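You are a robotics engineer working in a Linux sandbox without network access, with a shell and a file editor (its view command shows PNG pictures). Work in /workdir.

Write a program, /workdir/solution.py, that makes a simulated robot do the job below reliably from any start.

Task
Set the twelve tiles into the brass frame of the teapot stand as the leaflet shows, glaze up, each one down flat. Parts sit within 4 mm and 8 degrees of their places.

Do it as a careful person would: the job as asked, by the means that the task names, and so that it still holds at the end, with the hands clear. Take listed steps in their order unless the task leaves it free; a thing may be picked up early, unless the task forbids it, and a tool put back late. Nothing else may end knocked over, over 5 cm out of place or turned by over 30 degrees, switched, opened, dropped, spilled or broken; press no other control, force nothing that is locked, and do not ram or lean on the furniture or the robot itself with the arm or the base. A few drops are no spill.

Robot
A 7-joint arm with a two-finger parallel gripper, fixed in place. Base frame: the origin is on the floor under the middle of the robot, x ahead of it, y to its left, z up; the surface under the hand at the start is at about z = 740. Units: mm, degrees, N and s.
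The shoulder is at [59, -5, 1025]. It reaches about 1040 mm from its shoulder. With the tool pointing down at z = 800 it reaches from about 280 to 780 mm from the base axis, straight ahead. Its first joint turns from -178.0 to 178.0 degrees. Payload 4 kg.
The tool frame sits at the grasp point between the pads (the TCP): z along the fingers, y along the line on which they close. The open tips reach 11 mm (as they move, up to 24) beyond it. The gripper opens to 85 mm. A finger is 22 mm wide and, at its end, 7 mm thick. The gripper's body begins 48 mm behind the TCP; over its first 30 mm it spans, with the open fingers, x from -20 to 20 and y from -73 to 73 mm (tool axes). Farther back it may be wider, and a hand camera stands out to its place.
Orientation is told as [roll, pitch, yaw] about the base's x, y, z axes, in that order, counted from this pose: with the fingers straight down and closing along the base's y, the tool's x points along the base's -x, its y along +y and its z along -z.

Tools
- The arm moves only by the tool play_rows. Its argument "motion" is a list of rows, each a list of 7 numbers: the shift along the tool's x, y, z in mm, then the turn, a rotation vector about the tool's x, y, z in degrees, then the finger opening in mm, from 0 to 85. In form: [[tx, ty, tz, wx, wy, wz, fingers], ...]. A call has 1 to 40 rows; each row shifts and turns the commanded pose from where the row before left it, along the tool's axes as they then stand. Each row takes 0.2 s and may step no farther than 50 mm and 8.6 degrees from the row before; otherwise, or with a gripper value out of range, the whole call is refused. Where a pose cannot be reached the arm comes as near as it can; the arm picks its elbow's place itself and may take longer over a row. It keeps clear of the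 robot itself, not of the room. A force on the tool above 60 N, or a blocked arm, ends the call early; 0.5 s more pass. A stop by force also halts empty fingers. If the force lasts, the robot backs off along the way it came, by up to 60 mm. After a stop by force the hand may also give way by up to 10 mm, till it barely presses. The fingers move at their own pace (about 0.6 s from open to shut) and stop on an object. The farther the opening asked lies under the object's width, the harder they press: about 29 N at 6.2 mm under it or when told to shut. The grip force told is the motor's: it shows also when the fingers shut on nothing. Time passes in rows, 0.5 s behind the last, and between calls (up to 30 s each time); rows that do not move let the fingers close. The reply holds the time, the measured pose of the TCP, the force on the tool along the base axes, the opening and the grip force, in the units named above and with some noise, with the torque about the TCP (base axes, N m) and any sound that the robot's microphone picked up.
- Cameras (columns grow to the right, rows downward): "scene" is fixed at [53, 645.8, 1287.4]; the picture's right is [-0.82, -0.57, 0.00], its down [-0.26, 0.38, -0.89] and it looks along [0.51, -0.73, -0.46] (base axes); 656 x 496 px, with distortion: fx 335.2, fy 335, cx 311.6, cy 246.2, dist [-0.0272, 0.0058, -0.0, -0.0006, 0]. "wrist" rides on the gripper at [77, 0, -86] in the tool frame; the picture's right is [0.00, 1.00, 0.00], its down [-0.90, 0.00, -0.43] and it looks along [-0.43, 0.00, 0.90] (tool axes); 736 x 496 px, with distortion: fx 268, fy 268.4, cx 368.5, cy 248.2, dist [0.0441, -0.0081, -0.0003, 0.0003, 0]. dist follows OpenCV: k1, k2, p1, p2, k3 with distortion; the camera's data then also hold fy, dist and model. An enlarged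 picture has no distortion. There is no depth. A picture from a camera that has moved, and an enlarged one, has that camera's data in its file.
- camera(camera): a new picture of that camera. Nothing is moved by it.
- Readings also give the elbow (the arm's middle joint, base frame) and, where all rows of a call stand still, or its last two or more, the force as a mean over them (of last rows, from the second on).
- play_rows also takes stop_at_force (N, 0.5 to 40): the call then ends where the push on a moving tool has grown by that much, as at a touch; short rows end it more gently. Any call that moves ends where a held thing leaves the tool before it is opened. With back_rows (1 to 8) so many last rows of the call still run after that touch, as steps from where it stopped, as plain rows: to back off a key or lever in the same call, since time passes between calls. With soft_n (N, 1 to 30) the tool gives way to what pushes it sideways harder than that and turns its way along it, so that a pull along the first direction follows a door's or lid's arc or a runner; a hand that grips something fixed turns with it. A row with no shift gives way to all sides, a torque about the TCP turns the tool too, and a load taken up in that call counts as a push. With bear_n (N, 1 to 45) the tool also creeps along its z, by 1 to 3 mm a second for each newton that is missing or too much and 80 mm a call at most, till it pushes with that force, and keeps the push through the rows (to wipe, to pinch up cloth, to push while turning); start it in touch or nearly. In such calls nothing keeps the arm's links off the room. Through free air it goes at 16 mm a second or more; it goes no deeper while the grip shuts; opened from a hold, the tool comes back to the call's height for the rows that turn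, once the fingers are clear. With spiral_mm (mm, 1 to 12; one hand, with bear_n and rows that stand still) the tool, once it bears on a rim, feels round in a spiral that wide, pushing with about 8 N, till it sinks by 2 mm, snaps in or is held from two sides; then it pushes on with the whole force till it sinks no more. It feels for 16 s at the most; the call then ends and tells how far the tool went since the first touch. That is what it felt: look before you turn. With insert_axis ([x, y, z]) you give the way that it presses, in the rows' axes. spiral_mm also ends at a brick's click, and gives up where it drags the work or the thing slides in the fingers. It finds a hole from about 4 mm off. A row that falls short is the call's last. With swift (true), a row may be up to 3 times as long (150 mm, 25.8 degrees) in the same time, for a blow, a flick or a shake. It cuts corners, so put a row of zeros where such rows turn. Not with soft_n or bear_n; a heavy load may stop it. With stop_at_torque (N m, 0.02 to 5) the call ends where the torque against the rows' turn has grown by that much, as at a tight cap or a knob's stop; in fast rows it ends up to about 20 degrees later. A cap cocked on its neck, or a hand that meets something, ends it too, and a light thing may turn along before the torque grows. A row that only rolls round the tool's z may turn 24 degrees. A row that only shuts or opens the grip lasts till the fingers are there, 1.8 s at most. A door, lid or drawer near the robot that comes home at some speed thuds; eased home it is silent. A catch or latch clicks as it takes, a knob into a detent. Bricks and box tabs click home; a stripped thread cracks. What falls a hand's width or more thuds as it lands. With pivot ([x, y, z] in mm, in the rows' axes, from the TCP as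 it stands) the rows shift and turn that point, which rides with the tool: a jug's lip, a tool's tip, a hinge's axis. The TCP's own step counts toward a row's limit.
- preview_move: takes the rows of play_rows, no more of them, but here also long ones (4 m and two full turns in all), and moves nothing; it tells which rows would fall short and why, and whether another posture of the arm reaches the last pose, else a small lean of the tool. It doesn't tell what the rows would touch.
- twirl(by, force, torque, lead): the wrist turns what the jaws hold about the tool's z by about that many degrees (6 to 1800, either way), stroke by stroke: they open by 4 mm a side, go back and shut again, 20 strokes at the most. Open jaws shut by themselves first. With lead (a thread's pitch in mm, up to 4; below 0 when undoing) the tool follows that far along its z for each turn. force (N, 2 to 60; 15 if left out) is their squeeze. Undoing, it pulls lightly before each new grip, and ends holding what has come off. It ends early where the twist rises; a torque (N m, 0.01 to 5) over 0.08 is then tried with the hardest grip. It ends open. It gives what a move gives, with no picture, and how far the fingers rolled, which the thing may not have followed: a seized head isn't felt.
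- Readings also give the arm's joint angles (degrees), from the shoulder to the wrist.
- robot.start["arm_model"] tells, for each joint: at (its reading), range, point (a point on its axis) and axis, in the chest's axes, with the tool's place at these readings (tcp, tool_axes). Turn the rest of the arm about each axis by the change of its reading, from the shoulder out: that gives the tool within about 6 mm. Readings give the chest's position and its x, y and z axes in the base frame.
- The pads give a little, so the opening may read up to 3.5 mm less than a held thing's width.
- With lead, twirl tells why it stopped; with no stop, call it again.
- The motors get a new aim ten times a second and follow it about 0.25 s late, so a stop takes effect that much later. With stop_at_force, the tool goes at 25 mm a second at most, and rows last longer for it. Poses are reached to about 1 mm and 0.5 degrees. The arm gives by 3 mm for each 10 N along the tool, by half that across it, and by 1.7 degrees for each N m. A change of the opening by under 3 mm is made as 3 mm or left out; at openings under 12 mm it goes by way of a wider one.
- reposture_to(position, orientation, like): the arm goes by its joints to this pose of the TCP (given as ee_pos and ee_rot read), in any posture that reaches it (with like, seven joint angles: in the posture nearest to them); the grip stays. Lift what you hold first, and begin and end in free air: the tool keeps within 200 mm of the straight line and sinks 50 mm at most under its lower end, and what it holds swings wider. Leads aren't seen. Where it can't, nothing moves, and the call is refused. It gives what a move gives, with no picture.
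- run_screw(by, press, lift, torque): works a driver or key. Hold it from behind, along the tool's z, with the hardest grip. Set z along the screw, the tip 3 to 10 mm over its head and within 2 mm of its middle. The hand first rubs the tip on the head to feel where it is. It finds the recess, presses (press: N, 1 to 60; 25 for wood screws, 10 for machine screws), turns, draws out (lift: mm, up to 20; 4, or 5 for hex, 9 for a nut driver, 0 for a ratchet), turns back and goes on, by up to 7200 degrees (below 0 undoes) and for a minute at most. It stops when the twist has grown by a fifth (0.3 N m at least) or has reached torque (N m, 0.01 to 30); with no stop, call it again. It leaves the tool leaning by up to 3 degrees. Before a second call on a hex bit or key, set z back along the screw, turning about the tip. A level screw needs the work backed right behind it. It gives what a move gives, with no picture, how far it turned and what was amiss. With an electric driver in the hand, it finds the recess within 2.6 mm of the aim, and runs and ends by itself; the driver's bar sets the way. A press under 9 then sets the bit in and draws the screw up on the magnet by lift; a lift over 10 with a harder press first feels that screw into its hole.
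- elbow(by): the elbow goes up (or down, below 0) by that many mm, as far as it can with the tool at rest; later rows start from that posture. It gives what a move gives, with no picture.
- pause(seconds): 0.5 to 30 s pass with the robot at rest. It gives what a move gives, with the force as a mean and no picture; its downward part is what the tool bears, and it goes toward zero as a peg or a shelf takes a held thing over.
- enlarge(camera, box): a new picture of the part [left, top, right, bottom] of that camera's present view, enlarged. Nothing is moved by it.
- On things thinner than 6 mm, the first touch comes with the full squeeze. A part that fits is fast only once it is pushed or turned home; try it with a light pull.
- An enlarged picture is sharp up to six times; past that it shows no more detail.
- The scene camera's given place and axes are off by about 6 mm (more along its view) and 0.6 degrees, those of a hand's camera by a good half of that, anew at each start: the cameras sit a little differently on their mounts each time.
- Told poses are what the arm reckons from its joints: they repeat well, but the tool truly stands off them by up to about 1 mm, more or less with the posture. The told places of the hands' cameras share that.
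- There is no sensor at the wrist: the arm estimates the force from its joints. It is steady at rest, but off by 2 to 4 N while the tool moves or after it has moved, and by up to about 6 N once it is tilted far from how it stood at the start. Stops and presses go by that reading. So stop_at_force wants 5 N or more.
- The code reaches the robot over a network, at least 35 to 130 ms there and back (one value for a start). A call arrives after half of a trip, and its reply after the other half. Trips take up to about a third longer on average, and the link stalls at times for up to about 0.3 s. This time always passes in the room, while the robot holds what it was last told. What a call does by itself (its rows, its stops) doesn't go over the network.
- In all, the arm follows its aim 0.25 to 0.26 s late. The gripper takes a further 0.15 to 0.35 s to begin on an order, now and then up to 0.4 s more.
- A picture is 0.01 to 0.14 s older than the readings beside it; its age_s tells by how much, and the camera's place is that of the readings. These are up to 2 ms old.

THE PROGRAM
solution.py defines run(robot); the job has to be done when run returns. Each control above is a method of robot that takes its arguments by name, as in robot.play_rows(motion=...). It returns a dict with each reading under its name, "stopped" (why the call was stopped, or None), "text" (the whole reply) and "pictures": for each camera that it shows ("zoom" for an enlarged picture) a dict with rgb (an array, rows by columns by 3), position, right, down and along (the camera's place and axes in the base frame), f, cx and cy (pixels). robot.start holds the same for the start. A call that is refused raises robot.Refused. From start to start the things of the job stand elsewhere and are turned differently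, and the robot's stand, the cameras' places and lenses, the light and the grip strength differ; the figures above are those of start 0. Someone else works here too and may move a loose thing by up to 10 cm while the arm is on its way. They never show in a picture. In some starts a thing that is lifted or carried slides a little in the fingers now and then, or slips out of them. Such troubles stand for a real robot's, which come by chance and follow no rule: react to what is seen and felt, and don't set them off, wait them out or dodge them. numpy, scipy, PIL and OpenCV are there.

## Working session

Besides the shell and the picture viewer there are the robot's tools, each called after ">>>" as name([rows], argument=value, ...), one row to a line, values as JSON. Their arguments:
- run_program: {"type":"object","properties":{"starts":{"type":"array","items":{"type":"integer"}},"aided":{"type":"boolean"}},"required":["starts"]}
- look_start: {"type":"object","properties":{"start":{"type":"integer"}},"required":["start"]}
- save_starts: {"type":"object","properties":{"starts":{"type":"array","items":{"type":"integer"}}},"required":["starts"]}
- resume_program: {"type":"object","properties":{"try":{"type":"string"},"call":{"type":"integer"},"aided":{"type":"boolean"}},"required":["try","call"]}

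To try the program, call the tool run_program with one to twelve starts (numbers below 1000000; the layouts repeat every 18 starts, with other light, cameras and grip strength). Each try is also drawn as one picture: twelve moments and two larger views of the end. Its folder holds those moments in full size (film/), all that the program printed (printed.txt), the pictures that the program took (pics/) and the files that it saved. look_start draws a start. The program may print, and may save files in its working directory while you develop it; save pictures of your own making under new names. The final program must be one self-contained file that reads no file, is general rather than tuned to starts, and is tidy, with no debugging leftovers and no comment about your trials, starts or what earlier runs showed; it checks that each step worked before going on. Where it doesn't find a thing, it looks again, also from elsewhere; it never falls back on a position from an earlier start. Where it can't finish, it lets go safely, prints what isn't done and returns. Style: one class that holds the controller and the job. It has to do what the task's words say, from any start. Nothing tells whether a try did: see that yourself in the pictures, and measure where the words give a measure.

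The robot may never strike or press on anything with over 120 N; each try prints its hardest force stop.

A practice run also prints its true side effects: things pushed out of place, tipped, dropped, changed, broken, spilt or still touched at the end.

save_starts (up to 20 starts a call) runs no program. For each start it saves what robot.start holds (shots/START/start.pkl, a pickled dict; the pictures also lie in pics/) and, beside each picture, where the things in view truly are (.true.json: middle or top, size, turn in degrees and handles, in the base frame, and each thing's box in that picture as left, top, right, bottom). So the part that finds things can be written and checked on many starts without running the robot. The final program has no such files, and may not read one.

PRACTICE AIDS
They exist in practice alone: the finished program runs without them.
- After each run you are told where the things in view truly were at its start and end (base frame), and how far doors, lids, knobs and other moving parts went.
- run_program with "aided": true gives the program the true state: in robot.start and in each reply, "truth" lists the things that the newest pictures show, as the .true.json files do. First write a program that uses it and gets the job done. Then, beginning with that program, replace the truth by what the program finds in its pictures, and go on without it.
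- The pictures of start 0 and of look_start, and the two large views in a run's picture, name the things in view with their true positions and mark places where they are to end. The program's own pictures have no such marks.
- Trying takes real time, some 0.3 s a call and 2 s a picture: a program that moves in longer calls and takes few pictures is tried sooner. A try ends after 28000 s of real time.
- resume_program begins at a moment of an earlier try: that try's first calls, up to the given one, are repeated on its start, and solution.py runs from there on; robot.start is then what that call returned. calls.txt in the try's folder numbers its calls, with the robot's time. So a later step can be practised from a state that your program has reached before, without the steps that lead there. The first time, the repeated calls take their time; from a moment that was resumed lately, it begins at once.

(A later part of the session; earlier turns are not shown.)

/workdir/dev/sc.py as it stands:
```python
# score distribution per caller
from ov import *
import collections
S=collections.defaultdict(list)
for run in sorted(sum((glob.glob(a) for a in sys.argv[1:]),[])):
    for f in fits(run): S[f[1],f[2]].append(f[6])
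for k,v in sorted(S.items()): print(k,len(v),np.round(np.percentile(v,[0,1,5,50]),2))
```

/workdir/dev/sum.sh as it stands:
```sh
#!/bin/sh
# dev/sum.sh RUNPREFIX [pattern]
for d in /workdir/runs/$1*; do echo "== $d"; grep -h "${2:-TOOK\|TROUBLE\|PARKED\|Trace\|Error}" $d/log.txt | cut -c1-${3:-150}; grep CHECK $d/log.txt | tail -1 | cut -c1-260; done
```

View /workdir/my/m1.png

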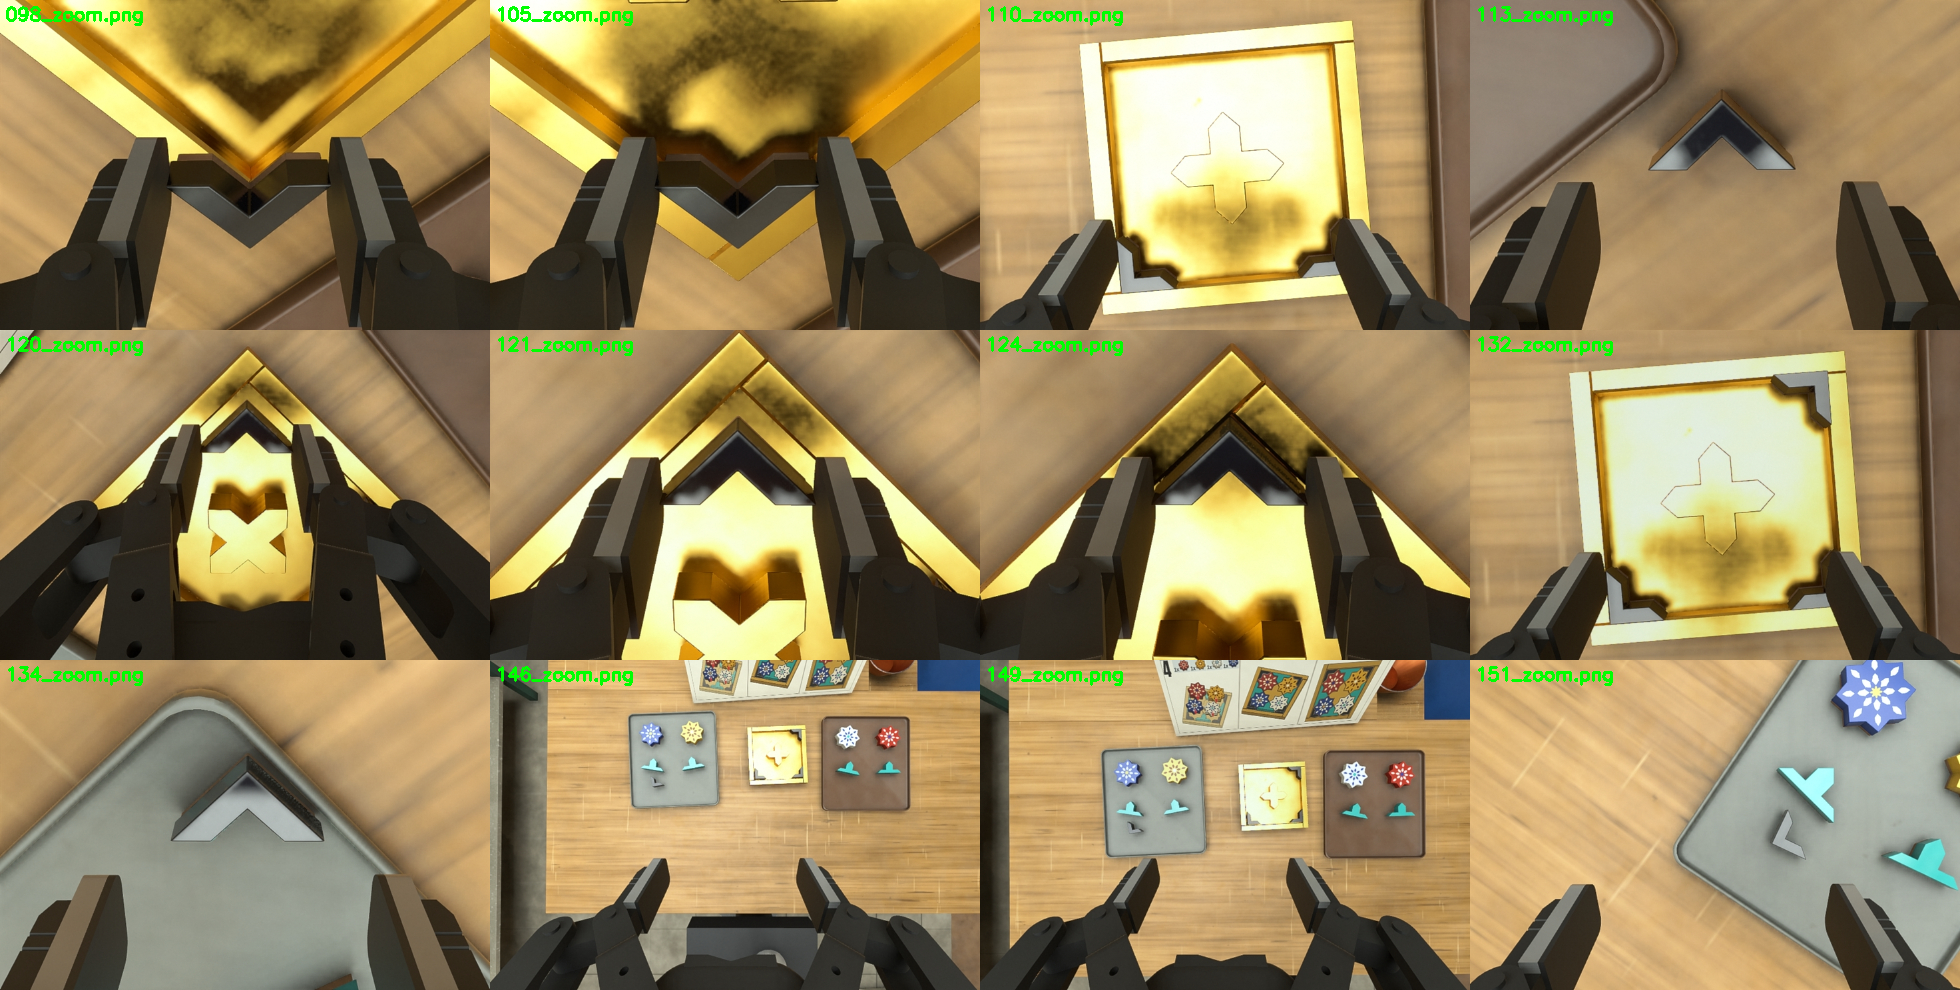

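>>> run_program(starts=[120,121,122,123,124,125,126,127,128,129,130,131], aided=true)

```text
start 120: the program ran to its end; ended at 444 s after 285 calls; force stops 0; side effects: none; picture: runs/028_start120/film.png
truly, at the start (base frame, mm): brass tile frame middle [606.0, 109.0, 752.0], turned 164.0 degrees; black corner tile middle [732.0, -230.0, 751.0], turned 133.0 degrees; teal edge tile middle [661.0, -199.0, 751.0], turned 82.0 degrees; blue star tile middle [582.0, -206.0, 751.0], turned 85.0 degrees; black corner tile middle [720.0, 303.0, 751.0], turned 90.0 degrees; teal edge tile middle [653.0, 299.0, 751.0], turned 81.0 degrees; white star tile middle [575.0, 291.0, 751.0], turned 84.0 degrees; black corner tile middle [720.0, -93.0, 751.0], turned 100.0 degrees; teal edge tile middle [656.0, -99.0, 751.0], turned 101.0 degrees; yellow star tile middle [577.0, -100.0, 751.0], turned 104.0 degrees; black corner tile middle [732.0, 438.0, 751.0], turned 174.0 degrees; teal edge tile middle [647.0, 401.0, 751.0], turned 94.0 degrees; red star tile middle [569.0, 397.0, 751.0], turned 85.0 degrees; tile leaflet middle [378.0, 121.0, 873.0], turned 92.0 degrees; brown tile tray middle [637.0, 348.0, 745.0], turned 93.0 degrees
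truly, at the end (base frame, mm): brass tile frame middle [606.0, 109.0, 752.0], turned 164.0 degrees; black corner tile middle [639.0, 50.0, 756.0], turned 74.0 degrees; teal edge tile middle [619.0, 155.0, 756.0], turned 165.0 degrees; blue star tile middle [626.0, 69.0, 756.0], turned 118.0 degrees; black corner tile middle [547.0, 76.0, 756.0], turned -16.0 degrees; teal edge tile middle [593.0, 63.0, 756.0], turned -16.0 degrees; white star tile middle [643.0, 130.0, 756.0], turned 74.0 degrees; black corner tile middle [665.0, 142.0, 756.0], turned 164.0 degrees; teal edge tile middle [651.0, 96.0, 756.0], turned 74.0 degrees; yellow star tile middle [584.0, 148.0, 756.0], turned 119.0 degrees; black corner tile middle [573.0, 168.0, 756.0], turned -106.0 degrees; teal edge tile middle [560.0, 122.0, 756.0], turned -106.0 degrees; red star tile middle [567.0, 87.0, 756.0], turned 74.0 degrees; tile leaflet middle [378.0, 121.0, 873.0], turned 92.0 degrees; brown tile tray middle [637.0, 348.0, 745.0], turned 93.0 degrees; grey tile tray middle [646.0, -150.0, 745.0], turned 93.0 degrees
All twelve tiles are set.
calls 285 robot 444s real 622s

start 121: the program ran to its end; ended at 548 s after 321 calls; force stops 0; side effects: none; picture: runs/028_start121/film.png
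truly, at the start (base frame, mm): brass tile frame middle [689.0, 174.0, 752.0], turned 91.0 degrees; black corner tile middle [752.0, -119.0, 751.0], turned -146.0 degrees; teal edge tile middle [663.0, -135.0, 751.0], turned 79.0 degrees; blue star tile middle [584.0, -138.0, 751.0], turned 83.0 degrees; black corner tile middle [728.0, 352.0, 751.0], turned 91.0 degrees; teal edge tile middle [662.0, 347.0, 751.0], turned 82.0 degrees; white star tile middle [583.0, 339.0, 751.0], turned 84.0 degrees; black corner tile middle [727.0, -31.0, 751.0], turned 97.0 degrees; teal edge tile middle [663.0, -35.0, 751.0], turned 98.0 degrees; yellow star tile middle [584.0, -32.0, 751.0], turned 102.0 degrees; black corner tile middle [744.0, 498.0, 751.0], turned -178.0 degrees; teal edge tile middle [655.0, 450.0, 751.0], turned 95.0 degrees; red star tile middle [576.0, 445.0, 751.0], turned 86.0 degrees; tile leaflet middle [375.0, 142.0, 873.0], turned 88.0 degrees; grey tile tray middle [650.0, -85.0, 745.0], turned 90.0 degrees
truly, at the end (base frame, mm): brass tile frame middle [689.0, 174.0, 752.0], turned 91.0 degrees; black corner tile middle [642.0, 127.0, 756.0], turned 1.0 degrees; teal edge tile middle [688.0, 222.0, 756.0], turned -179.0 degrees; blue star tile middle [722.0, 144.0, 756.0], turned 136.0 degrees; black corner tile middle [736.0, 223.0, 756.0], turned -180.0 degrees; teal edge tile middle [690.0, 127.0, 756.0], turned 1.0 degrees; white star tile middle [721.0, 204.0, 756.0], turned 89.0 degrees; black corner tile middle [738.0, 127.0, 756.0], turned 90.0 degrees; teal edge tile middle [737.0, 174.0, 756.0], turned 91.0 degrees; yellow star tile middle [656.0, 205.0, 756.0], turned 136.0 degrees; black corner tile middle [640.0, 221.0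, 756.0], turned -90.0 degrees; teal edge tile middle [642.0, 173.0, 756.0], turned -89.0 degrees; red star tile middle [658.0, 142.0, 756.0], turned 89.0 degrees; brown tile tray middle [646.0, 396.0, 745.0], turned 94.0 degrees; grey tile tray middle [650.0, -85.0, 745.0], turned 90.0 degrees; tile leaflet middle [375.0, 142.0, 873.0], turned 88.0 degrees
Looking again: the black corner is not where it was.
All twelve tiles are set.
calls 321 robot 548s real 761s

start 122: the program ran to its end; ended at 501 s after 323 calls; force stops 0; side effects: none; picture: runs/028_start122/film.png
truly, at the start (base frame, mm): brass tile frame middle [623.0, 104.0, 752.0], turned 75.0 degrees; black corner tile middle [831.0, -154.0, 747.0], turned -144.0 degrees; teal edge tile middle [650.0, -205.0, 751.0], turned 74.0 degrees; blue star tile middle [571.0, -201.0, 751.0], turned 77.0 degrees; black corner tile middle [730.0, 305.0, 751.0], turned 87.0 degrees; teal edge tile middle [663.0, 305.0, 751.0], turned 78.0 degrees; white star tile middle [584.0, 302.0, 751.0], turned 80.0 degrees; black corner tile middle [723.0, -108.0, 751.0], turned 92.0 degrees; teal edge tile middle [659.0, -105.0, 751.0], turned 93.0 degrees; yellow star tile middle [581.0, -96.0, 751.0], turned 96.0 degrees; black corner tile middle [803.0, 374.0, 747.0], turned -3.0 degrees; teal edge tile middle [663.0, 407.0, 751.0], turned 91.0 degrees; red star tile middle [584.0, 408.0, 751.0], turned 82.0 degrees; grey tile tray middle [642.0, -154.0, 745.0], turned 85.0 degrees
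truly, at the end (base frame, mm): brass tile frame middle [623.0, 104.0, 752.0], turned 75.0 degrees; black corner tile middle [566.0, 70.0, 756.0], turned -15.0 degrees; teal edge tile middle [636.0, 149.0, 756.0], turned 165.0 degrees; blue star tile middle [646.0, 65.0, 756.0], turned 120.0 degrees; black corner tile middle [658.0, 46.0, 756.0], turned 75.0 degrees; teal edge tile middle [612.0, 58.0, 756.0], turned -15.0 degrees; white star tile middle [661.0, 126.0, 756.0], turned 76.0 degrees; black corner tile middle [682.0, 137.0, 756.0], turned 165.0 degrees; teal edge tile middle [670.0, 91.0, 756.0], turned 75.0 degrees; yellow star tile middle [602.0, 141.0, 756.0], turned 120.0 degrees; black corner tile middle [590.0, 162.0, 756.0], turned -105.0 degrees; teal edge tile middle [578.0, 116.0, 756.0], turned -105.0 degrees; red star tile middle [586.0, 82.0, 756.0], turned 30.0 degrees; tile leaflet middle [378.0, 72.0, 873.0], turned 88.0 degrees; grey tile tray middle [642.0, -154.0, 745.0], turned 85.0 degrees; brown tile tray middle [650.0, 355.0, 745.0], turned 90.0 degrees
All twelve tiles are set.
calls 323 robot 501s real 681s

start 123: the program ran to its end; ended at 577 s after 346 calls; force stops 0; side effects: none; picture: runs/028_start123/film.png
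truly, at the start (base frame, mm): brass tile frame middle [615.0, 101.0, 752.0], turned -23.0 degrees; black corner tile middle [749.0, -183.0, 751.0], turned -153.0 degrees; teal edge tile middle [663.0, -208.0, 751.0], turned 79.0 degrees; blue star tile middle [584.0, -210.0, 751.0], turned 82.0 degrees; black corner tile middle [740.0, 301.0, 751.0], turned 79.0 degrees; teal edge tile middle [674.0, 310.0, 751.0], turned 70.0 degrees; white star tile middle [595.0, 318.0, 751.0], turned 73.0 degrees; black corner tile middle [727.0, -104.0, 751.0], turned 97.0 degrees; teal edge tile middle [663.0, -107.0, 751.0], turned 98.0 degrees; yellow star tile middle [584.0, -104.0, 751.0], turned 101.0 degrees; black corner tile middle [766.0, 364.0, 751.0], turned -168.0 degrees; teal edge tile middle [688.0, 412.0, 751.0], turned 83.0 degrees; red star tile middle [610.0, 423.0, 751.0], turned 74.0 degrees; grey tile tray middle [650.0, -158.0, 745.0], turned 90.0 degrees; tile leaflet middle [374.0, 84.0, 873.0], turned 87.0 degrees
truly, at the end (base frame, mm): brass tile frame middle [615.0, 101.0, 752.0], turned -23.0 degrees; black corner tile middle [590.0, 165.0, 756.0], turned -113.0 degrees; teal edge tile middle [632.0, 145.0, 756.0], turned 158.0 degrees; blue star tile middle [633.0, 61.0, 756.0], turned 111.0 degrees; black corner tile middle [640.0, 40.0, 756.0], turned 66.0 degrees; teal edge tile middle [596.0, 58.0, 756.0], turned -24.0 degrees; white star tile middle [655.0, 119.0, 756.0], turned 22.0 degrees; black corner tile middle [678.0, 126.0, 756.0], turned 157.0 degrees; teal edge tile middle [659.0, 83.0, 756.0], turned 67.0 degrees; yellow star tile middle [599.0, 143.0, 756.0], turned 112.0 degrees; black corner tile middle [553.0, 77.0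, 756.0], turned -23.0 degrees; teal edge tile middle [571.0, 120.0, 756.0], turned -113.0 degrees; red star tile middle [574.0, 85.0, 756.0], turned 67.0 degrees; tile leaflet middle [374.0, 84.0, 873.0], turned 87.0 degrees; grey tile tray middle [650.0, -158.0, 745.0], turned 90.0 degrees; brown tile tray middle [668.0, 361.0, 745.0], turned 82.0 degrees
Looking again: the tile slipped out of the fingers.
All twelve tiles are set.
calls 346 robot 577s real 771s

start 124: the program ran to its end; ended at 554 s after 319 calls; force stops 0; side effects: none; picture: runs/028_start124/film.png
truly, at the start (base frame, mm): brass tile frame middle [628.0, 49.0, 752.0], turned -8.0 degrees; black corner tile middle [700.0, -354.0, 747.0], turned -175.0 degrees; teal edge tile middle [663.0, -235.0, 751.0], turned 79.0 degrees; blue star tile middle [584.0, -238.0, 751.0], turned 83.0 degrees; black corner tile middle [720.0, 250.0, 751.0], turned 84.0 degrees; teal edge tile middle [653.0, 253.0, 751.0], turned 75.0 degrees; white star tile middle [574.0, 255.0, 751.0], turned 77.0 degrees; black corner tile middle [727.0, -131.0, 751.0], turned 97.0 degrees; teal edge tile middle [663.0, -135.0, 751.0], turned 98.0 degrees; yellow star tile middle [584.0, -132.0, 751.0], turned 102.0 degrees; black corner tile middle [725.0, 371.0, 751.0], turned 144.0 degrees; teal edge tile middle [659.0, 356.0, 751.0], turned 88.0 degrees; red star tile middle [580.0, 360.0, 751.0], turned 79.0 degrees; tile leaflet middle [375.0, 21.0, 873.0], turned 91.0 degrees; brown tile tray middle [643.0, 304.0, 745.0], turned 87.0 degrees
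truly, at the end (base frame, mm): brass tile frame middle [628.0, 49.0, 752.0], turned -8.0 degrees; black corner tile middle [588.0, 102.0, 756.0], turned -98.0 degrees; teal edge tile middle [621.0, 3.0, 756.0], turned -8.0 degrees; blue star tile middle [655.0, 14.0, 756.0], turned 127.0 degrees; black corner tile middle [669.0, -5.0, 756.0], turned 82.0 degrees; teal edge tile middle [635.0, 96.0, 756.0], turned 172.0 degrees; white star tile middle [663.0, 75.0, 756.0], turned 82.0 degrees; black corner tile middle [683.0, 90.0, 756.0], turned 172.0 degrees; teal edge tile middle [676.0, 42.0, 756.0], turned 81.0 degrees; yellow star tile middle [601.0, 84.0, 756.0], turned 126.0 degrees; black corner tile middle [574.0, 9.0, 756.0], turned -10.0 degrees; teal edge tile middle [581.0, 56.0, 756.0], turned -98.0 degrees; red star tile middle [593.0, 23.0, 756.0], turned 37.0 degrees; tile leaflet middle [375.0, 21.0, 873.0], turned 91.0 degrees; grey tile tray middle [650.0, -185.0, 745.0], turned 90.0 degrees; brown tile tray middle [643.0, 304.0, 745.0], turned 87.0 degrees
Looking again: the black corner is not where it was.
All twelve tiles are set.
calls 319 robot 554s real 733s

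start 125: the program ran to its end; ended at 461 s after 289 calls; force stops 0; side effects: none; picture: runs/028_start125/film.png
truly, at the start (base frame, mm): brass tile frame middle [645.0, 9.0, 752.0], turned -84.0 degrees; black corner tile middle [532.0, 356.0, 751.0], turned 72.0 degrees; teal edge tile middle [597.0, 307.0, 751.0], turned -103.0 degrees; blue star tile middle [676.0, 308.0, 751.0], turned -99.0 degrees; black corner tile middle [531.0, -203.0, 751.0], turned -90.0 degrees; teal edge tile middle [597.0, -199.0, 751.0], turned -100.0 degrees; white star tile middle [676.0, -193.0, 751.0], turned -97.0 degrees; black corner tile middle [530.0, 205.0, 751.0], turned -84.0 degrees; teal edge tile middle [594.0, 207.0, 751.0], turned -83.0 degrees; yellow star tile middle [673.0, 202.0, 751.0], turned -80.0 degrees; black corner tile middle [436.0, -393.0, 747.0], turned 121.0 degrees; teal edge tile middle [602.0, -302.0, 751.0], turned -86.0 degrees; red star tile middle [681.0, -299.0, 751.0], turned -95.0 degrees; grey tile tray middle [608.0, 257.0, 745.0], turned -91.0 degrees
truly, at the end (base frame, mm): brass tile frame middle [645.0, 9.0, 752.0], turned -84.0 degrees; black corner tile middle [688.0, 61.0, 756.0], turned -174.0 degrees; teal edge tile middle [639.0, 57.0, 756.0], turned -174.0 degrees; blue star tile middle [612.0, 36.0, 756.0], turned -129.0 degrees; black corner tile middle [603.0, -44.0, 756.0], turned 6.0 degrees; teal edge tile middle [651.0, -38.0, 756.0], turned 6.0 degrees; white star tile middle [618.0, -26.0, 756.0], turned -82.0 degrees; black corner tile middle [594.0, 51.0, 756.0], turned -84.0 degrees; teal edge tile middle [693.0, 14.0, 756.0], turned 96.0 degrees; yellow star tile middle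 [679.0, -18.0, 756.0], turned -130.0 degrees; black corner tile middle [698.0, -34.0, 756.0], turned 96.0 degrees; teal edge tile middle [597.0, 4.0, 756.0], turned -84.0 degrees; red star tile middle [672.0, 44.0, 756.0], turned -85.0 degrees; tile leaflet middle [870.0, -2.0, 873.0], turned -87.0 degrees; grey tile tray middle [608.0, 257.0, 745.0], turned -91.0 degrees; brown tile tray middle [612.0, -249.0, 745.0], turned -88.0 degrees
All twelve tiles are set.
calls 289 robot 461s real 644s

start 126: the program ran to its end; ended at 652 s after 358 calls; force stops 0; side effects: none; picture: runs/028_start126/film.png
truly, at the start (base frame, mm): brass tile frame middle [583.0, -26.0, 752.0], turned -91.0 degrees; black corner tile middle [506.0, 265.0, 751.0], turned -73.0 degrees; teal edge tile middle [589.0, 293.0, 751.0], turned -101.0 degrees; blue star tile middle [668.0, 296.0, 751.0], turned -97.0 degrees; black corner tile middle [535.0, -206.0, 751.0], turned -97.0 degrees; teal edge tile middle [601.0, -210.0, 751.0], turned -107.0 degrees; white star tile middle [680.0, -213.0, 751.0], turned -104.0 degrees; black corner tile middle [526.0, 188.0, 751.0], turned -82.0 degrees; teal edge tile middle [590.0, 192.0, 751.0], turned -81.0 degrees; yellow star tile middle [669.0, 190.0, 751.0], turned -78.0 degrees; black corner tile middle [544.0, -301.0, 751.0], turned 41.0 degrees; teal edge tile middle [594.0, -313.0, 751.0], turned -93.0 degrees; red star tile middle [672.0, -319.0, 751.0], turned -102.0 degrees; grey tile tray middle [602.0, 243.0, 745.0], turned -89.0 degrees
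truly, at the end (base frame, mm): brass tile frame middle [583.0, -26.0, 752.0], turned -91.0 degrees; black corner tile middle [535.0, -73.0, 756.0], turned -1.0 degrees; teal edge tile middle [584.0, 22.0, 756.0], turned 179.0 degrees; blue star tile middle [551.0, 5.0, 756.0], turned -137.0 degrees; black corner tile middle [631.0, -75.0, 756.0], turned 89.0 degrees; teal edge tile middle [583.0, -73.0, 756.0], turned 0.0 degrees; white star tile middle [552.0, -57.0, 756.0], turned -88.0 degrees; black corner tile middle [536.0, 22.0, 756.0], turned -90.0 degrees; teal edge tile middle [631.0, -26.0, 756.0], turned 89.0 degrees; yellow star tile middle [615.0, -58.0, 756.0], turned -91.0 degrees; black corner tile middle [631.0, 22.0, 756.0], turned 179.0 degrees; teal edge tile middle [536.0, -26.0, 756.0], turned -91.0 degrees; red star tile middle [616.0, 4.0, 756.0], turned -46.0 degrees; brown tile tray middle [610.0, -261.0, 745.0], turned -94.0 degrees; grey tile tray middle [603.0, 243.0, 745.0], turned -89.0 degrees; tile leaflet middle [872.0, -15.0, 873.0], turned -87.0 degrees
Looking again: the tile slipped out of the fingers.
Looking again: a move was stopped: stopped in row 4: the held thing left the tool; the commanded pose is now the measured one.
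All twelve tiles are set.
calls 358 robot 652s real 884s

start 127: the program ran to its end; ended at 487 s after 298 calls; force stops 0; side effects: none; picture: runs/028_start127/film.png
truly, at the start (base frame, mm): brass tile frame middle [646.0, 102.0, 752.0], turned 92.0 degrees; black corner tile middle [709.0, -234.0, 751.0], turned -124.0 degrees; teal edge tile middle [646.0, -184.0, 751.0], turned 77.0 degrees; blue star tile middle [567.0, -185.0, 751.0], turned 81.0 degrees; black corner tile middle [730.0, 306.0, 751.0], turned 87.0 degrees; teal edge tile middle [663.0, 305.0, 751.0], turned 78.0 degrees; white star tile middle [584.0, 302.0, 751.0], turned 80.0 degrees; black corner tile middle [713.0, -82.0, 751.0], turned 96.0 degrees; teal edge tile middle [649.0, -83.0, 751.0], turned 97.0 degrees; yellow star tile middle [570.0, -79.0, 751.0], turned 100.0 degrees; black corner tile middle [735.0, 407.0, 751.0], turned -179.0 degrees; teal edge tile middle [663.0, 408.0, 751.0], turned 91.0 degrees; red star tile middle [584.0, 408.0, 751.0], turned 82.0 degrees; tile leaflet middle [385.0, 122.0, 873.0], turned 89.0 degrees; grey tile tray middle [634.0, -134.0, 745.0], turned 88.0 degrees
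truly, at the end (base frame, mm): brass tile frame middle [646.0, 102.0, 752.0], turned 92.0 degrees; black corner tile middle [601.0, 53.0, 756.0], turned 3.0 degrees; teal edge tile middle [645.0, 149.0, 756.0], turned -178.0 degrees; blue star tile middle [678.0, 71.0, 756.0], turned 134.0 degrees; black corner tile middle [695.0, 56.0, 756.0], turned 92.0 degrees; teal edge tile middle [648.0, 55.0, 756.0], turned 1.0 degrees; white star tile middle [677.0, 135.0, 756.0], turned 92.0 degrees; black corner tile middle [693.0, 152.0, 756.0], turned -178.0 degrees; teal edge tile middle [694.0, 103.0, 756.0], turned 92.0 degrees; yellow star tile middle [613.0, 132.0, 756.0], turned 135.0 degrees; black corner tile middle [597.0, 148.0, 756.0], turned -88.0 degrees; teal edge tile middle [599.0, 100.0, 756.0], turned -88.0 degrees; red star tile middle [617.0, 70.0, 756.0], turned 46.0 degrees; tile leaflet middle [385.0, 122.0, 873.0], turned 89.0 degrees; grey tile tray middle [634.0, -134.0, 745.0], turned 88.0 degrees; brown tile tray middle [650.0, 355.0, 745.0], turned 90.0 degrees
All twelve tiles are set.
calls 298 robot 487s real 651s

start 128: the program ran to its end; ended at 562 s after 335 calls; force stops 0; side effects: none; picture: runs/028_start128/film.png
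truly, at the start (base frame, mm): brass tile frame middle [602.0, 169.0, 752.0], turned 76.0 degrees; black corner tile middle [718.0, -84.0, 751.0], turned 22.0 degrees; teal edge tile middle [663.0, -135.0, 751.0], turned 79.0 degrees; blue star tile middle [584.0, -138.0, 751.0], turned 83.0 degrees; black corner tile middle [742.0, 348.0, 751.0], turned 84.0 degrees; teal edge tile middle [675.0, 351.0, 751.0], turned 74.0 degrees; white star tile middle [596.0, 353.0, 751.0], turned 77.0 degrees; black corner tile middle [727.0, -31.0, 751.0], turned 97.0 degrees; teal edge tile middle [663.0, -34.0, 751.0], turned 98.0 degrees; yellow star tile middle [584.0, -32.0, 751.0], turned 102.0 degrees; black corner tile middle [756.0, 480.0, 751.0], turned -90.0 degrees; teal edge tile middle [682.0, 454.0, 751.0], turned 87.0 degrees; red star tile middle [603.0, 459.0, 751.0], turned 78.0 degrees; grey tile tray middle [650.0, -85.0, 745.0], turned 90.0 degrees
truly, at the end (base frame, mm): brass tile frame middle [602.0, 169.0, 752.0], turned 76.0 degrees; black corner tile middle [637.0, 110.0, 756.0], turned 75.0 degrees; teal edge tile middle [614.0, 215.0, 756.0], turned 166.0 degrees; blue star tile middle [623.0, 130.0, 756.0], turned 119.0 degrees; black corner tile middle [543.0, 134.0, 756.0], turned -14.0 degrees; teal edge tile middle [590.0, 122.0, 756.0], turned -14.0 degrees; white star tile middle [640.0, 191.0, 756.0], turned 31.0 degrees; black corner tile middle [660.0, 203.0, 756.0], turned 166.0 degrees; teal edge tile middle [648.0, 156.0, 756.0], turned 76.0 degrees; yellow star tile middle [577.0, 207.0, 756.0], turned 121.0 degrees; black corner tile middle [567.0, 226.0, 756.0], turned -104.0 degrees; teal edge tile middle [555.0, 181.0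, 756.0], turned -104.0 degrees; red star tile middle [563.0, 145.0, 756.0], turned 35.0 degrees; tile leaflet middle [382.0, 164.0, 873.0], turned 91.0 degrees; grey tile tray middle [650.0, -85.0, 745.0], turned 90.0 degrees; brown tile tray middle [666.0, 402.0, 745.0], turned 86.0 degrees
Looking again: the black corner is not where it was.
All twelve tiles are set.
calls 335 robot 562s real 776s

start 129: the program ran to its end; ended at 472 s after 302 calls; force stops 0; side effects: none; picture: runs/028_start129/film.png
truly, at the start (base frame, mm): brass tile frame middle [624.0, 167.0, 752.0], turned -66.0 degrees; black corner tile middle [742.0, -241.0, 747.0], turned -6.0 degrees; teal edge tile middle [663.0, -135.0, 751.0], turned 79.0 degrees; blue star tile middle [584.0, -138.0, 751.0], turned 83.0 degrees; black corner tile middle [730.0, 355.0, 751.0], turned 87.0 degrees; teal edge tile middle [663.0, 355.0, 751.0], turned 78.0 degrees; white star tile middle [584.0, 352.0, 751.0], turned 80.0 degrees; black corner tile middle [727.0, -31.0, 751.0], turned 97.0 degrees; teal edge tile middle [663.0, -35.0, 751.0], turned 98.0 degrees; yellow star tile middle [584.0, -32.0, 751.0], turned 102.0 degrees; black corner tile middle [803.0, 453.0, 747.0], turned 93.0 degrees; teal edge tile middle [663.0, 457.0, 751.0], turned 91.0 degrees; red star tile middle [584.0, 458.0, 751.0], turned 82.0 degrees; tile leaflet middle [388.0, 117.0, 873.0], turned 92.0 degrees; grey tile tray middle [650.0, -85.0, 745.0], turned 90.0 degrees
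truly, at the end (base frame, mm): brass tile frame middle [624.0, 167.0, 752.0], turned -66.0 degrees; black corner tile middle [561.0, 191.0, 756.0], turned -66.0 degrees; teal edge tile middle [642.0, 123.0, 756.0], turned 24.0 degrees; blue star tile middle [664.0, 151.0, 756.0], turned 115.0 degrees; black corner tile middle [599.0, 104.0, 756.0], turned 24.0 degrees; teal edge tile middle [604.0, 211.0, 756.0], turned -156.0 degrees; white star tile middle [639.0, 208.0, 756.0], turned 70.0 degrees; black corner tile middle [687.0, 143.0, 756.0], turned 114.0 degrees; teal edge tile middle [667.0, 187.0, 756.0], turned 114.0 degrees; yellow star tile middle [584.0, 183.0, 756.0], turned 114.0 degrees; black corner tile middle [648.0, 230.0, 756.0], turned -156.0 degrees; teal edge tile middle [580.0, 148.0, 756.0], turned -66.0 degrees; red star tile middle [608.0, 126.0, 756.0], turned 24.0 degrees; tile leaflet middle [388.0, 117.0, 873.0], turned 92.0 degrees; grey tile tray middle [650.0, -85.0, 745.0], turned 90.0 degrees; brown tile tray middle [650.0, 405.0, 745.0], turned 90.0 degrees
All twelve tiles are set.
calls 302 robot 472s real 648s

start 130: the program ran to its end; ended at 479 s after 312 calls; force stops 0; side effects: none; picture: runs/028_start130/film.png
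truly, at the start (base frame, mm): brass tile frame middle [645.0, 109.0, 752.0], turned 88.0 degrees; black corner tile middle [723.0, -296.0, 747.0], turned -129.0 degrees; teal edge tile middle [652.0, -192.0, 751.0], turned 80.0 degrees; blue star tile middle [573.0, -196.0, 751.0], turned 83.0 degrees; black corner tile middle [716.0, 304.0, 751.0], turned 90.0 degrees; teal edge tile middle [650.0, 300.0, 751.0], turned 81.0 degrees; white star tile middle [571.0, 293.0, 751.0], turned 83.0 degrees; black corner tile middle [715.0, -88.0, 751.0], turned 98.0 degrees; teal edge tile middle [650.0, -92.0, 751.0], turned 99.0 degrees; yellow star tile middle [572.0, -90.0, 751.0], turned 102.0 degrees; black corner tile middle [731.0, 362.0, 751.0], turned -88.0 degrees; teal edge tile middle [644.0, 402.0, 751.0], turned 94.0 degrees; red star tile middle [566.0, 399.0, 751.0], turned 85.0 degrees; tile leaflet middle [382.0, 116.0, 873.0], turned 92.0 degrees; grey tile tray middle [638.0, -143.0, 745.0], turned 91.0 degrees
truly, at the end (base frame, mm): brass tile frame middle [645.0, 109.0, 752.0], turned 88.0 degrees; black corner tile middle [599.0, 157.0, 756.0], turned -92.0 degrees; teal edge tile middle [644.0, 156.0, 756.0], turned 179.0 degrees; blue star tile middle [675.0, 77.0, 756.0], turned 133.0 degrees; black corner tile middle [597.0, 63.0, 756.0], turned -1.0 degrees; teal edge tile middle [643.0, 61.0, 756.0], turned -1.0 degrees; white star tile middle [676.0, 139.0, 756.0], turned 89.0 degrees; black corner tile middle [694.0, 155.0, 756.0], turned 178.0 degrees; teal edge tile middle [693.0, 107.0, 756.0], turned 88.0 degrees; yellow star tile middle [613.0, 141.0, 756.0], turned 133.0 degrees; black corner tile middle [692.0, 59.0, 756.0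], turned 88.0 degrees; teal edge tile middle [597.0, 110.0, 756.0], turned -92.0 degrees; red star tile middle [614.0, 79.0, 756.0], turned 89.0 degrees; tile leaflet middle [382.0, 116.0, 873.0], turned 92.0 degrees; grey tile tray middle [638.0, -143.0, 745.0], turned 91.0 degrees; brown tile tray middle [634.0, 349.0, 745.0], turned 93.0 degrees
All twelve tiles are set.
calls 312 robot 479s real 662s

start 131: the program ran to its end; ended at 491 s after 317 calls; force stops 0; side effects: none; picture: runs/028_start131/film.png
truly, at the start (base frame, mm): brass tile frame middle [618.0, 161.0, 752.0], turned 96.0 degrees; black corner tile middle [738.0, -140.0, 751.0], turned -113.0 degrees; teal edge tile middle [663.0, -135.0, 751.0], turned 79.0 degrees; blue star tile middle [584.0, -138.0, 751.0], turned 83.0 degrees; black corner tile middle [730.0, 355.0, 751.0], turned 87.0 degrees; teal edge tile middle [663.0, 355.0, 751.0], turned 78.0 degrees; white star tile middle [584.0, 352.0, 751.0], turned 80.0 degrees; black corner tile middle [727.0, -31.0, 751.0], turned 97.0 degrees; teal edge tile middle [663.0, -35.0, 751.0], turned 98.0 degrees; yellow star tile middle [584.0, -32.0, 751.0], turned 102.0 degrees; black corner tile middle [770.0, 569.0, 747.0], turned -12.0 degrees; teal edge tile middle [663.0, 457.0, 751.0], turned 91.0 degrees; red star tile middle [584.0, 458.0, 751.0], turned 82.0 degrees; tile leaflet middle [389.0, 161.0, 873.0], turned 85.0 degrees; grey tile tray middle [650.0, -85.0, 745.0], turned 90.0 degrees
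truly, at the end (base frame, mm): brass tile frame middle [618.0, 161.0, 752.0], turned 96.0 degrees; black corner tile middle [576.0, 109.0, 756.0], turned 6.0 degrees; teal edge tile middle [613.0, 208.0, 756.0], turned -173.0 degrees; blue star tile middle [654.0, 135.0, 756.0], turned 143.0 degrees; black corner tile middle [671.0, 120.0, 756.0], turned 93.0 degrees; teal edge tile middle [624.0, 114.0, 756.0], turned 6.0 degrees; white star tile middle [647.0, 197.0, 756.0], turned 97.0 degrees; black corner tile middle [661.0, 214.0, 756.0], turned -173.0 degrees; teal edge tile middle [666.0, 167.0, 756.0], turned 96.0 degrees; yellow star tile middle [584.0, 189.0, 756.0], turned 142.0 degrees; black corner tile middle [566.0, 202.0, 756.0], turned -83.0 degrees; teal edge tile middle [571.0, 156.0, 756.0], turned -83.0 degrees; red star tile middle [592.0, 126.0, 756.0], turned 49.0 degrees; tile leaflet middle [389.0, 161.0, 873.0], turned 85.0 degrees; grey tile tray middle [650.0, -85.0, 745.0], turned 90.0 degrees; brown tile tray middle [650.0, 405.0, 745.0], turned 90.0 degrees
All twelve tiles are set.
calls 317 robot 491s real 675s
```

```bash
cd /workdir && python3 dev/sc.py 'runs/028*'; dev/sum.sh 028 'TROUBLE\|PARKED\|NUDGED\|Trace\|CAL\|TOLD' 170
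```

```text
('<lambda>', 'frame') 540 [0.43 0.47 0.51 0.91]
('find_fallen', 'corner') 546 [0.3  0.34 0.41 0.5 ]
('find_fallen', 'star') 524 [0.25 0.31 0.33 0.47]
('find_furniture', 'tray') 327 [0.64 0.68 0.73 0.89]
('inspectF', 'corner') 3 [0.91 0.91 0.91 0.93]
('inspectF', 'edge') 3 [0.92 0.92 0.92 0.93]
('inspectF', 'star') 12 [0.84 0.84 0.84 0.9 ]
('inspectL', 'corner') 547 [0.87 0.91 0.93 0.97]
('inspectL', 'edge') 337 [0.86 0.89 0.91 0.96]
('inspectL', 'star') 130 [0.83 0.86 0.89 0.95]
('see_frame', 'frame') 306 [0.79 0.85 0.89 0.96]
('see_heldF', 'corner') 110 [0.81 0.84 0.86 0.98]
('see_heldF', 'edge') 91 [0.9  0.9  0.92 0.96]
('see_heldF', 'star') 100 [0.85 0.85 0.86 0.92]
('see_heldL', 'corner') 107 [0.59 0.8  0.87 0.96]
('see_heldL', 'edge') 97 [0.8  0.8  0.87 0.94]
('see_heldL', 'star') 98 [0.62 0.63 0.86 0.91]
('sight', 'frame') 60 [0.9  0.9  0.92 0.97]
('spot_tiles', 'corner') 783 [0.43 0.48 0.51 0.62]
('spot_tiles', 'edge') 137 [0.96 0.96 0.96 0.98]
('spot_tiles', 'star') 147 [0.6  0.66 0.91 0.97]
('takeF', 'corner') 10 [0.24 0.24 0.25 0.42]
('takeF', 'star') 1 [0.96 0.96 0.96 0.96]
('takeL', 'corner') 59 [0.2  0.24 0.71 0.97]
('takeL', 'edge') 49 [0.93 0.93 0.93 0.95]
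('takeL', 'star') 51 [0.46 0.65 0.86 0.94]
('tell_fallen', 'corner') 10 [0.64 0.64 0.65 0.72]
('tell_fallen', 'star') 2 [0.82 0.82 0.82 0.84]
== /workdir/runs/028_start120
[21 52s] CAL [ 3.31 1.4 -4.76 -0.16 -0.02 -0.13] 740.5158333394428 (605.27 109.48 764.52 y74.3 t0.0)
[284 442s] CHECK 12 s+0.4+0.7/0.95 e-0.2+0.1/0.95 c+0.6-0.8/0.98 s-1.3+1.0/0.89 e+0.7-0.1/0.94 c-0.7-0.3/0.98 s-0.4+0.4/0.90 s-0.7+1.2/0.95 e-0.4+0.3/0.96 e+0.2+0.2/0.92 c+0.3-0.0/0.99 c+0.3-0.2/0.97 J
== /workdir/runs/028_start121
[21 52s] CAL [ 1.76 1.12 -4.5 -0.15 -0.18 0.22] 741.2158333394427 (689.53 174.41 765.22 y90.7 t0.0)
[40 97s] TROUBLE in take the black corner is not where it was
[50 119s] TOLD black (702.19 -49.53 760.20 y99.5 t0.0) 0.77
[145 294s] PARKED (615.20 393.60 760.22 y93.7 t0.0)
[320 545s] CHECK 12 c-0.5-0.8/0.98 s+0.2+1.4/0.95 e-0.6-0.6/0.96 c+0.0-0.1/0.96 s+1.0-1.3/0.90 e+1.1+0.7/0.96 s-1.6-0.6/0.97 s-0.2+0.6/0.94 e-0.5-0.2/0.92 e-0.4-0.3/0.96 c+1.0+0.1/0.92 c-0.0+0.8/0.97 J
== /workdir/runs/028_start122
[21 50s] CAL [ 1.67 -0.36 -3.18 0.05 -0.55 0.06] 740.4158333394428 (623.06 103.82 764.42 y74.9 t0.0)
[141 240s] PARKED (636.10 353.63 759.41 y-90.3 t0.0)
[322 498s] CHECK 12 s-0.1-1.2/0.97 c+0.3-0.4/0.98 s-0.1-0.5/0.96 e+0.3-0.5/0.95 e-0.1-0.7/0.96 c+0.2-0.4/0.97 s-0.3+0.7/0.97 s+0.8-0.6/0.94 e-0.4-0.3/0.97 e-0.3+0.3/0.96 c+0.0-0.6/0.97 c+0.2-0.6/0.98 J
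== /workdir/runs/028_start123
[21 52s] CAL [-0.5 -0.81 -1.84 -0.19 0.23 0.11] 740.1158333394427 (615.82 100.57 764.12 y66.7 t0.0)
[112 197s] PARKED (638.84 363.28 759.11 y82.2 t0.0)
[245 395s] NUDGED
[312 490s] TROUBLE in insert the tile slipped out of the fingers
[325 516s] TOLD red (601.39 333.04 758.23 y129.1 t0.2) 0.86
[345 574s] CHECK 12 c+1.0-1.2/0.97 s+0.8+0.2/0.96 s+1.1-1.6/0.95 e+0.4+1.3/0.97 e+0.8-0.6/0.97 c+1.2+0.6/0.99 s+0.9+1.3/0.97 e-0.2+0.3/0.97 e+0.2+0.0/0.96 c+0.3-0.2/0.98 c+0.9-0.3/0.98 s+0.4+0.1/0.96 J
== /workdir/runs/028_start124
[21 53s] CAL [ 0.38 0.68 -3.37 -0.18 0.09 -0.23] 740.2158333394427 (627.23 50.16 764.22 y81.8 t0.0)
[107 200s] TROUBLE in take the black corner is not where it was
[121 233s] TOLD black (709.93 314.48 757.18 y149.7 t7.8) 0.83
[318 551s] CHECK 12 c-0.7-0.9/0.98 c+0.7-1.1/0.97 c-1.5+0.6/0.98 c-0.5+0.6/0.98 s-0.3+1.1/0.97 e+0.3+0.1/0.97 s-1.2+0.6/0.96 s+0.3+0.1/0.96 e+0.1-1.0/0.96 e+0.1+0.6/0.95 s-0.2-0.3/0.95 e-0.1+0.8/0.95 J
== /workdir/runs/028_start125
[23 56s] CAL [-2.36 0.76 4.38 0.25 -0.02 -0.1 ] 740.0158333394428 (644.96 9.21 764.02 y-84.4 t0.0)
[288 459s] CHECK 12 s-0.8-0.5/0.96 e-0.1+0.7/0.94 c+0.2+0.4/0.96 s+1.2+0.9/0.96 s-1.2-1.3/0.91 e+0.4+0.7/0.96 e+0.4-1.1/0.91 c+1.0+0.3/0.96 c+1.0+0.8/0.96 s+1.6+0.6/0.83 e-0.9-1.2/0.94 c-0.2+0.6/0.98 J
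== /workdir/runs/028_start126
[23 59s] CAL [ 1.69 -0.88 1.36 0.22 -0.02 -0.05] 740.2158333394427 (583.61 -27.47 764.22 y-91.1 t0.0)
[219 386s] TROUBLE in insert the tile slipped out of the fingers
[293 521s] TROUBLE in insert a move was stopped: stopped in row 4: the held thing left the tool; the commanded pose is now the measured one
[309 553s] TOLD blue (667.14 293.14 759.23 y82.6 t0.0) 0.86
[357 649s] CHECK 12 e-0.5+0.6/0.95 c+0.7+0.2/0.96 c-0.1-0.7/0.97 e+0.3+0.1/0.92 e+0.4-0.7/0.96 c+0.9+1.3/0.97 c-1.0-0.1/0.96 e-0.5-0.4/0.95 s+0.6+0.6/0.97 s+0.5+1.6/0.95 s+0.3-1.6/0.93 s+0.8+1.1/0.93 J
== /workdir/runs/028_start127
[27 65s] CAL [ 3.92 -0.68 3.06 -0.16 -0.2 0.27] 740.7158333394427 (645.81 102.34 764.72 y91.8 t0.0)
[297 484s] CHECK 12 s-0.1+1.3/0.92 e+0.1-0.4/0.94 c+1.1-0.5/0.98 s-0.1+0.1/0.92 e+0.2-0.0/0.94 c+0.4-0.5/0.96 s+0.7-0.9/0.93 s+0.7-0.4/0.94 e+0.1-0.1/0.94 e-0.2+0.5/0.89 c+0.2+0.8/0.96 c-0.1+0.0/0.98 J
== /workdir/runs/028_start128
[21 50s] CAL [ 1.53 -3.18 4.53 -0.34 -0.01 0.1 ] 740.0158333394428 (600.91 169.13 764.02 y76.0 t0.0)
[44 105s] TROUBLE in take the black corner is not where it was
[56 132s] TOLD black (707.51 -139.47 758.14 y37.6 t0.6) 0.94
[56 132s] TOLD black (726.20 -30.30 759.00 y97.4 t0.0) 0.85
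[154 310s] PARKED (708.76 -82.87 759.02 y-169.8 t0.0)
[334 559s] CHECK 12 c-1.0-0.9/0.98 c+0.5-1.0/0.98 s-0.7+1.6/0.95 e-0.7-0.8/0.96 s-1.5+1.1/0.93 e+0.5-0.5/0.96 s-0.7-0.2/0.97 s-1.0+0.6/0.96 e-1.2+0.5/0.98 e-0.0+1.1/0.97 c-0.3+0.0/0.97 c-1.1+0.7/0.98 J
== /workdir/runs/028_start129
[23 55s] CAL [ 0.1 1.66 5.13 0.48 -0.16 -0.01] 740.2158333394427 (623.18 167.58 764.22 y114.0 t0.0)
[123 216s] PARKED (617.93 404.50 759.23 y109.8 t0.0)
[301 469s] CHECK 12 s-0.6-1.3/0.97 e+0.0-0.4/0.96 c-0.4-0.9/0.98 s+0.2+1.0/0.97 e-1.1+0.9/0.97 c-0.1-0.1/0.98 s-0.8+0.2/0.98 s-0.5-0.4/0.95 e-0.3+0.7/0.96 e+0.6-0.2/0.97 c-0.7+1.0/0.98 c+0.5-0.5/0.98 J
== /workdir/runs/028_start130
[27 61s] CAL [ 2.39 1.15 -6.48 0.02 -0.11 0.21] 740.8158333394427 (645.16 108.35 764.82 y88.2 t0.0)
[311 476s] CHECK 12 s-0.3+0.9/0.97 e+0.1-1.1/0.95 c+0.6-1.0/0.96 s+0.9+0.2/0.96 e+0.6+2.1/0.96 c-0.3-0.1/0.95 s-0.0+1.0/0.97 s+0.7-1.0/0.95 e-0.6-0.1/0.95 e+0.0+1.1/0.96 c-0.7-1.2/0.97 c+0.7-0.8/0.99 J
== /workdir/runs/028_start131
[21 53s] CAL [-1.27 2.19 7.28 -0.06 -0.1 -0.01] 740.4158333394428 (618.36 162.05 764.42 y96.5 t0.0)
[118 214s] PARKED (708.73 -82.35 759.43 y-130.1 t0.0)
[316 488s] CHECK 12 s-0.0-0.4/0.95 e+0.6-0.7/0.94 c+0.7-1.2/0.99 s+1.6-1.0/0.87 e+0.6+0.2/0.95 c+0.4+0.2/0.98 s-0.5-0.7/0.90 s+1.2-1.6/0.94 e-0.2+0.1/0.95 e+0.1-0.1/0.90 c+0.8-0.2/0.92 c-1.3-0.6/0.93 J
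```

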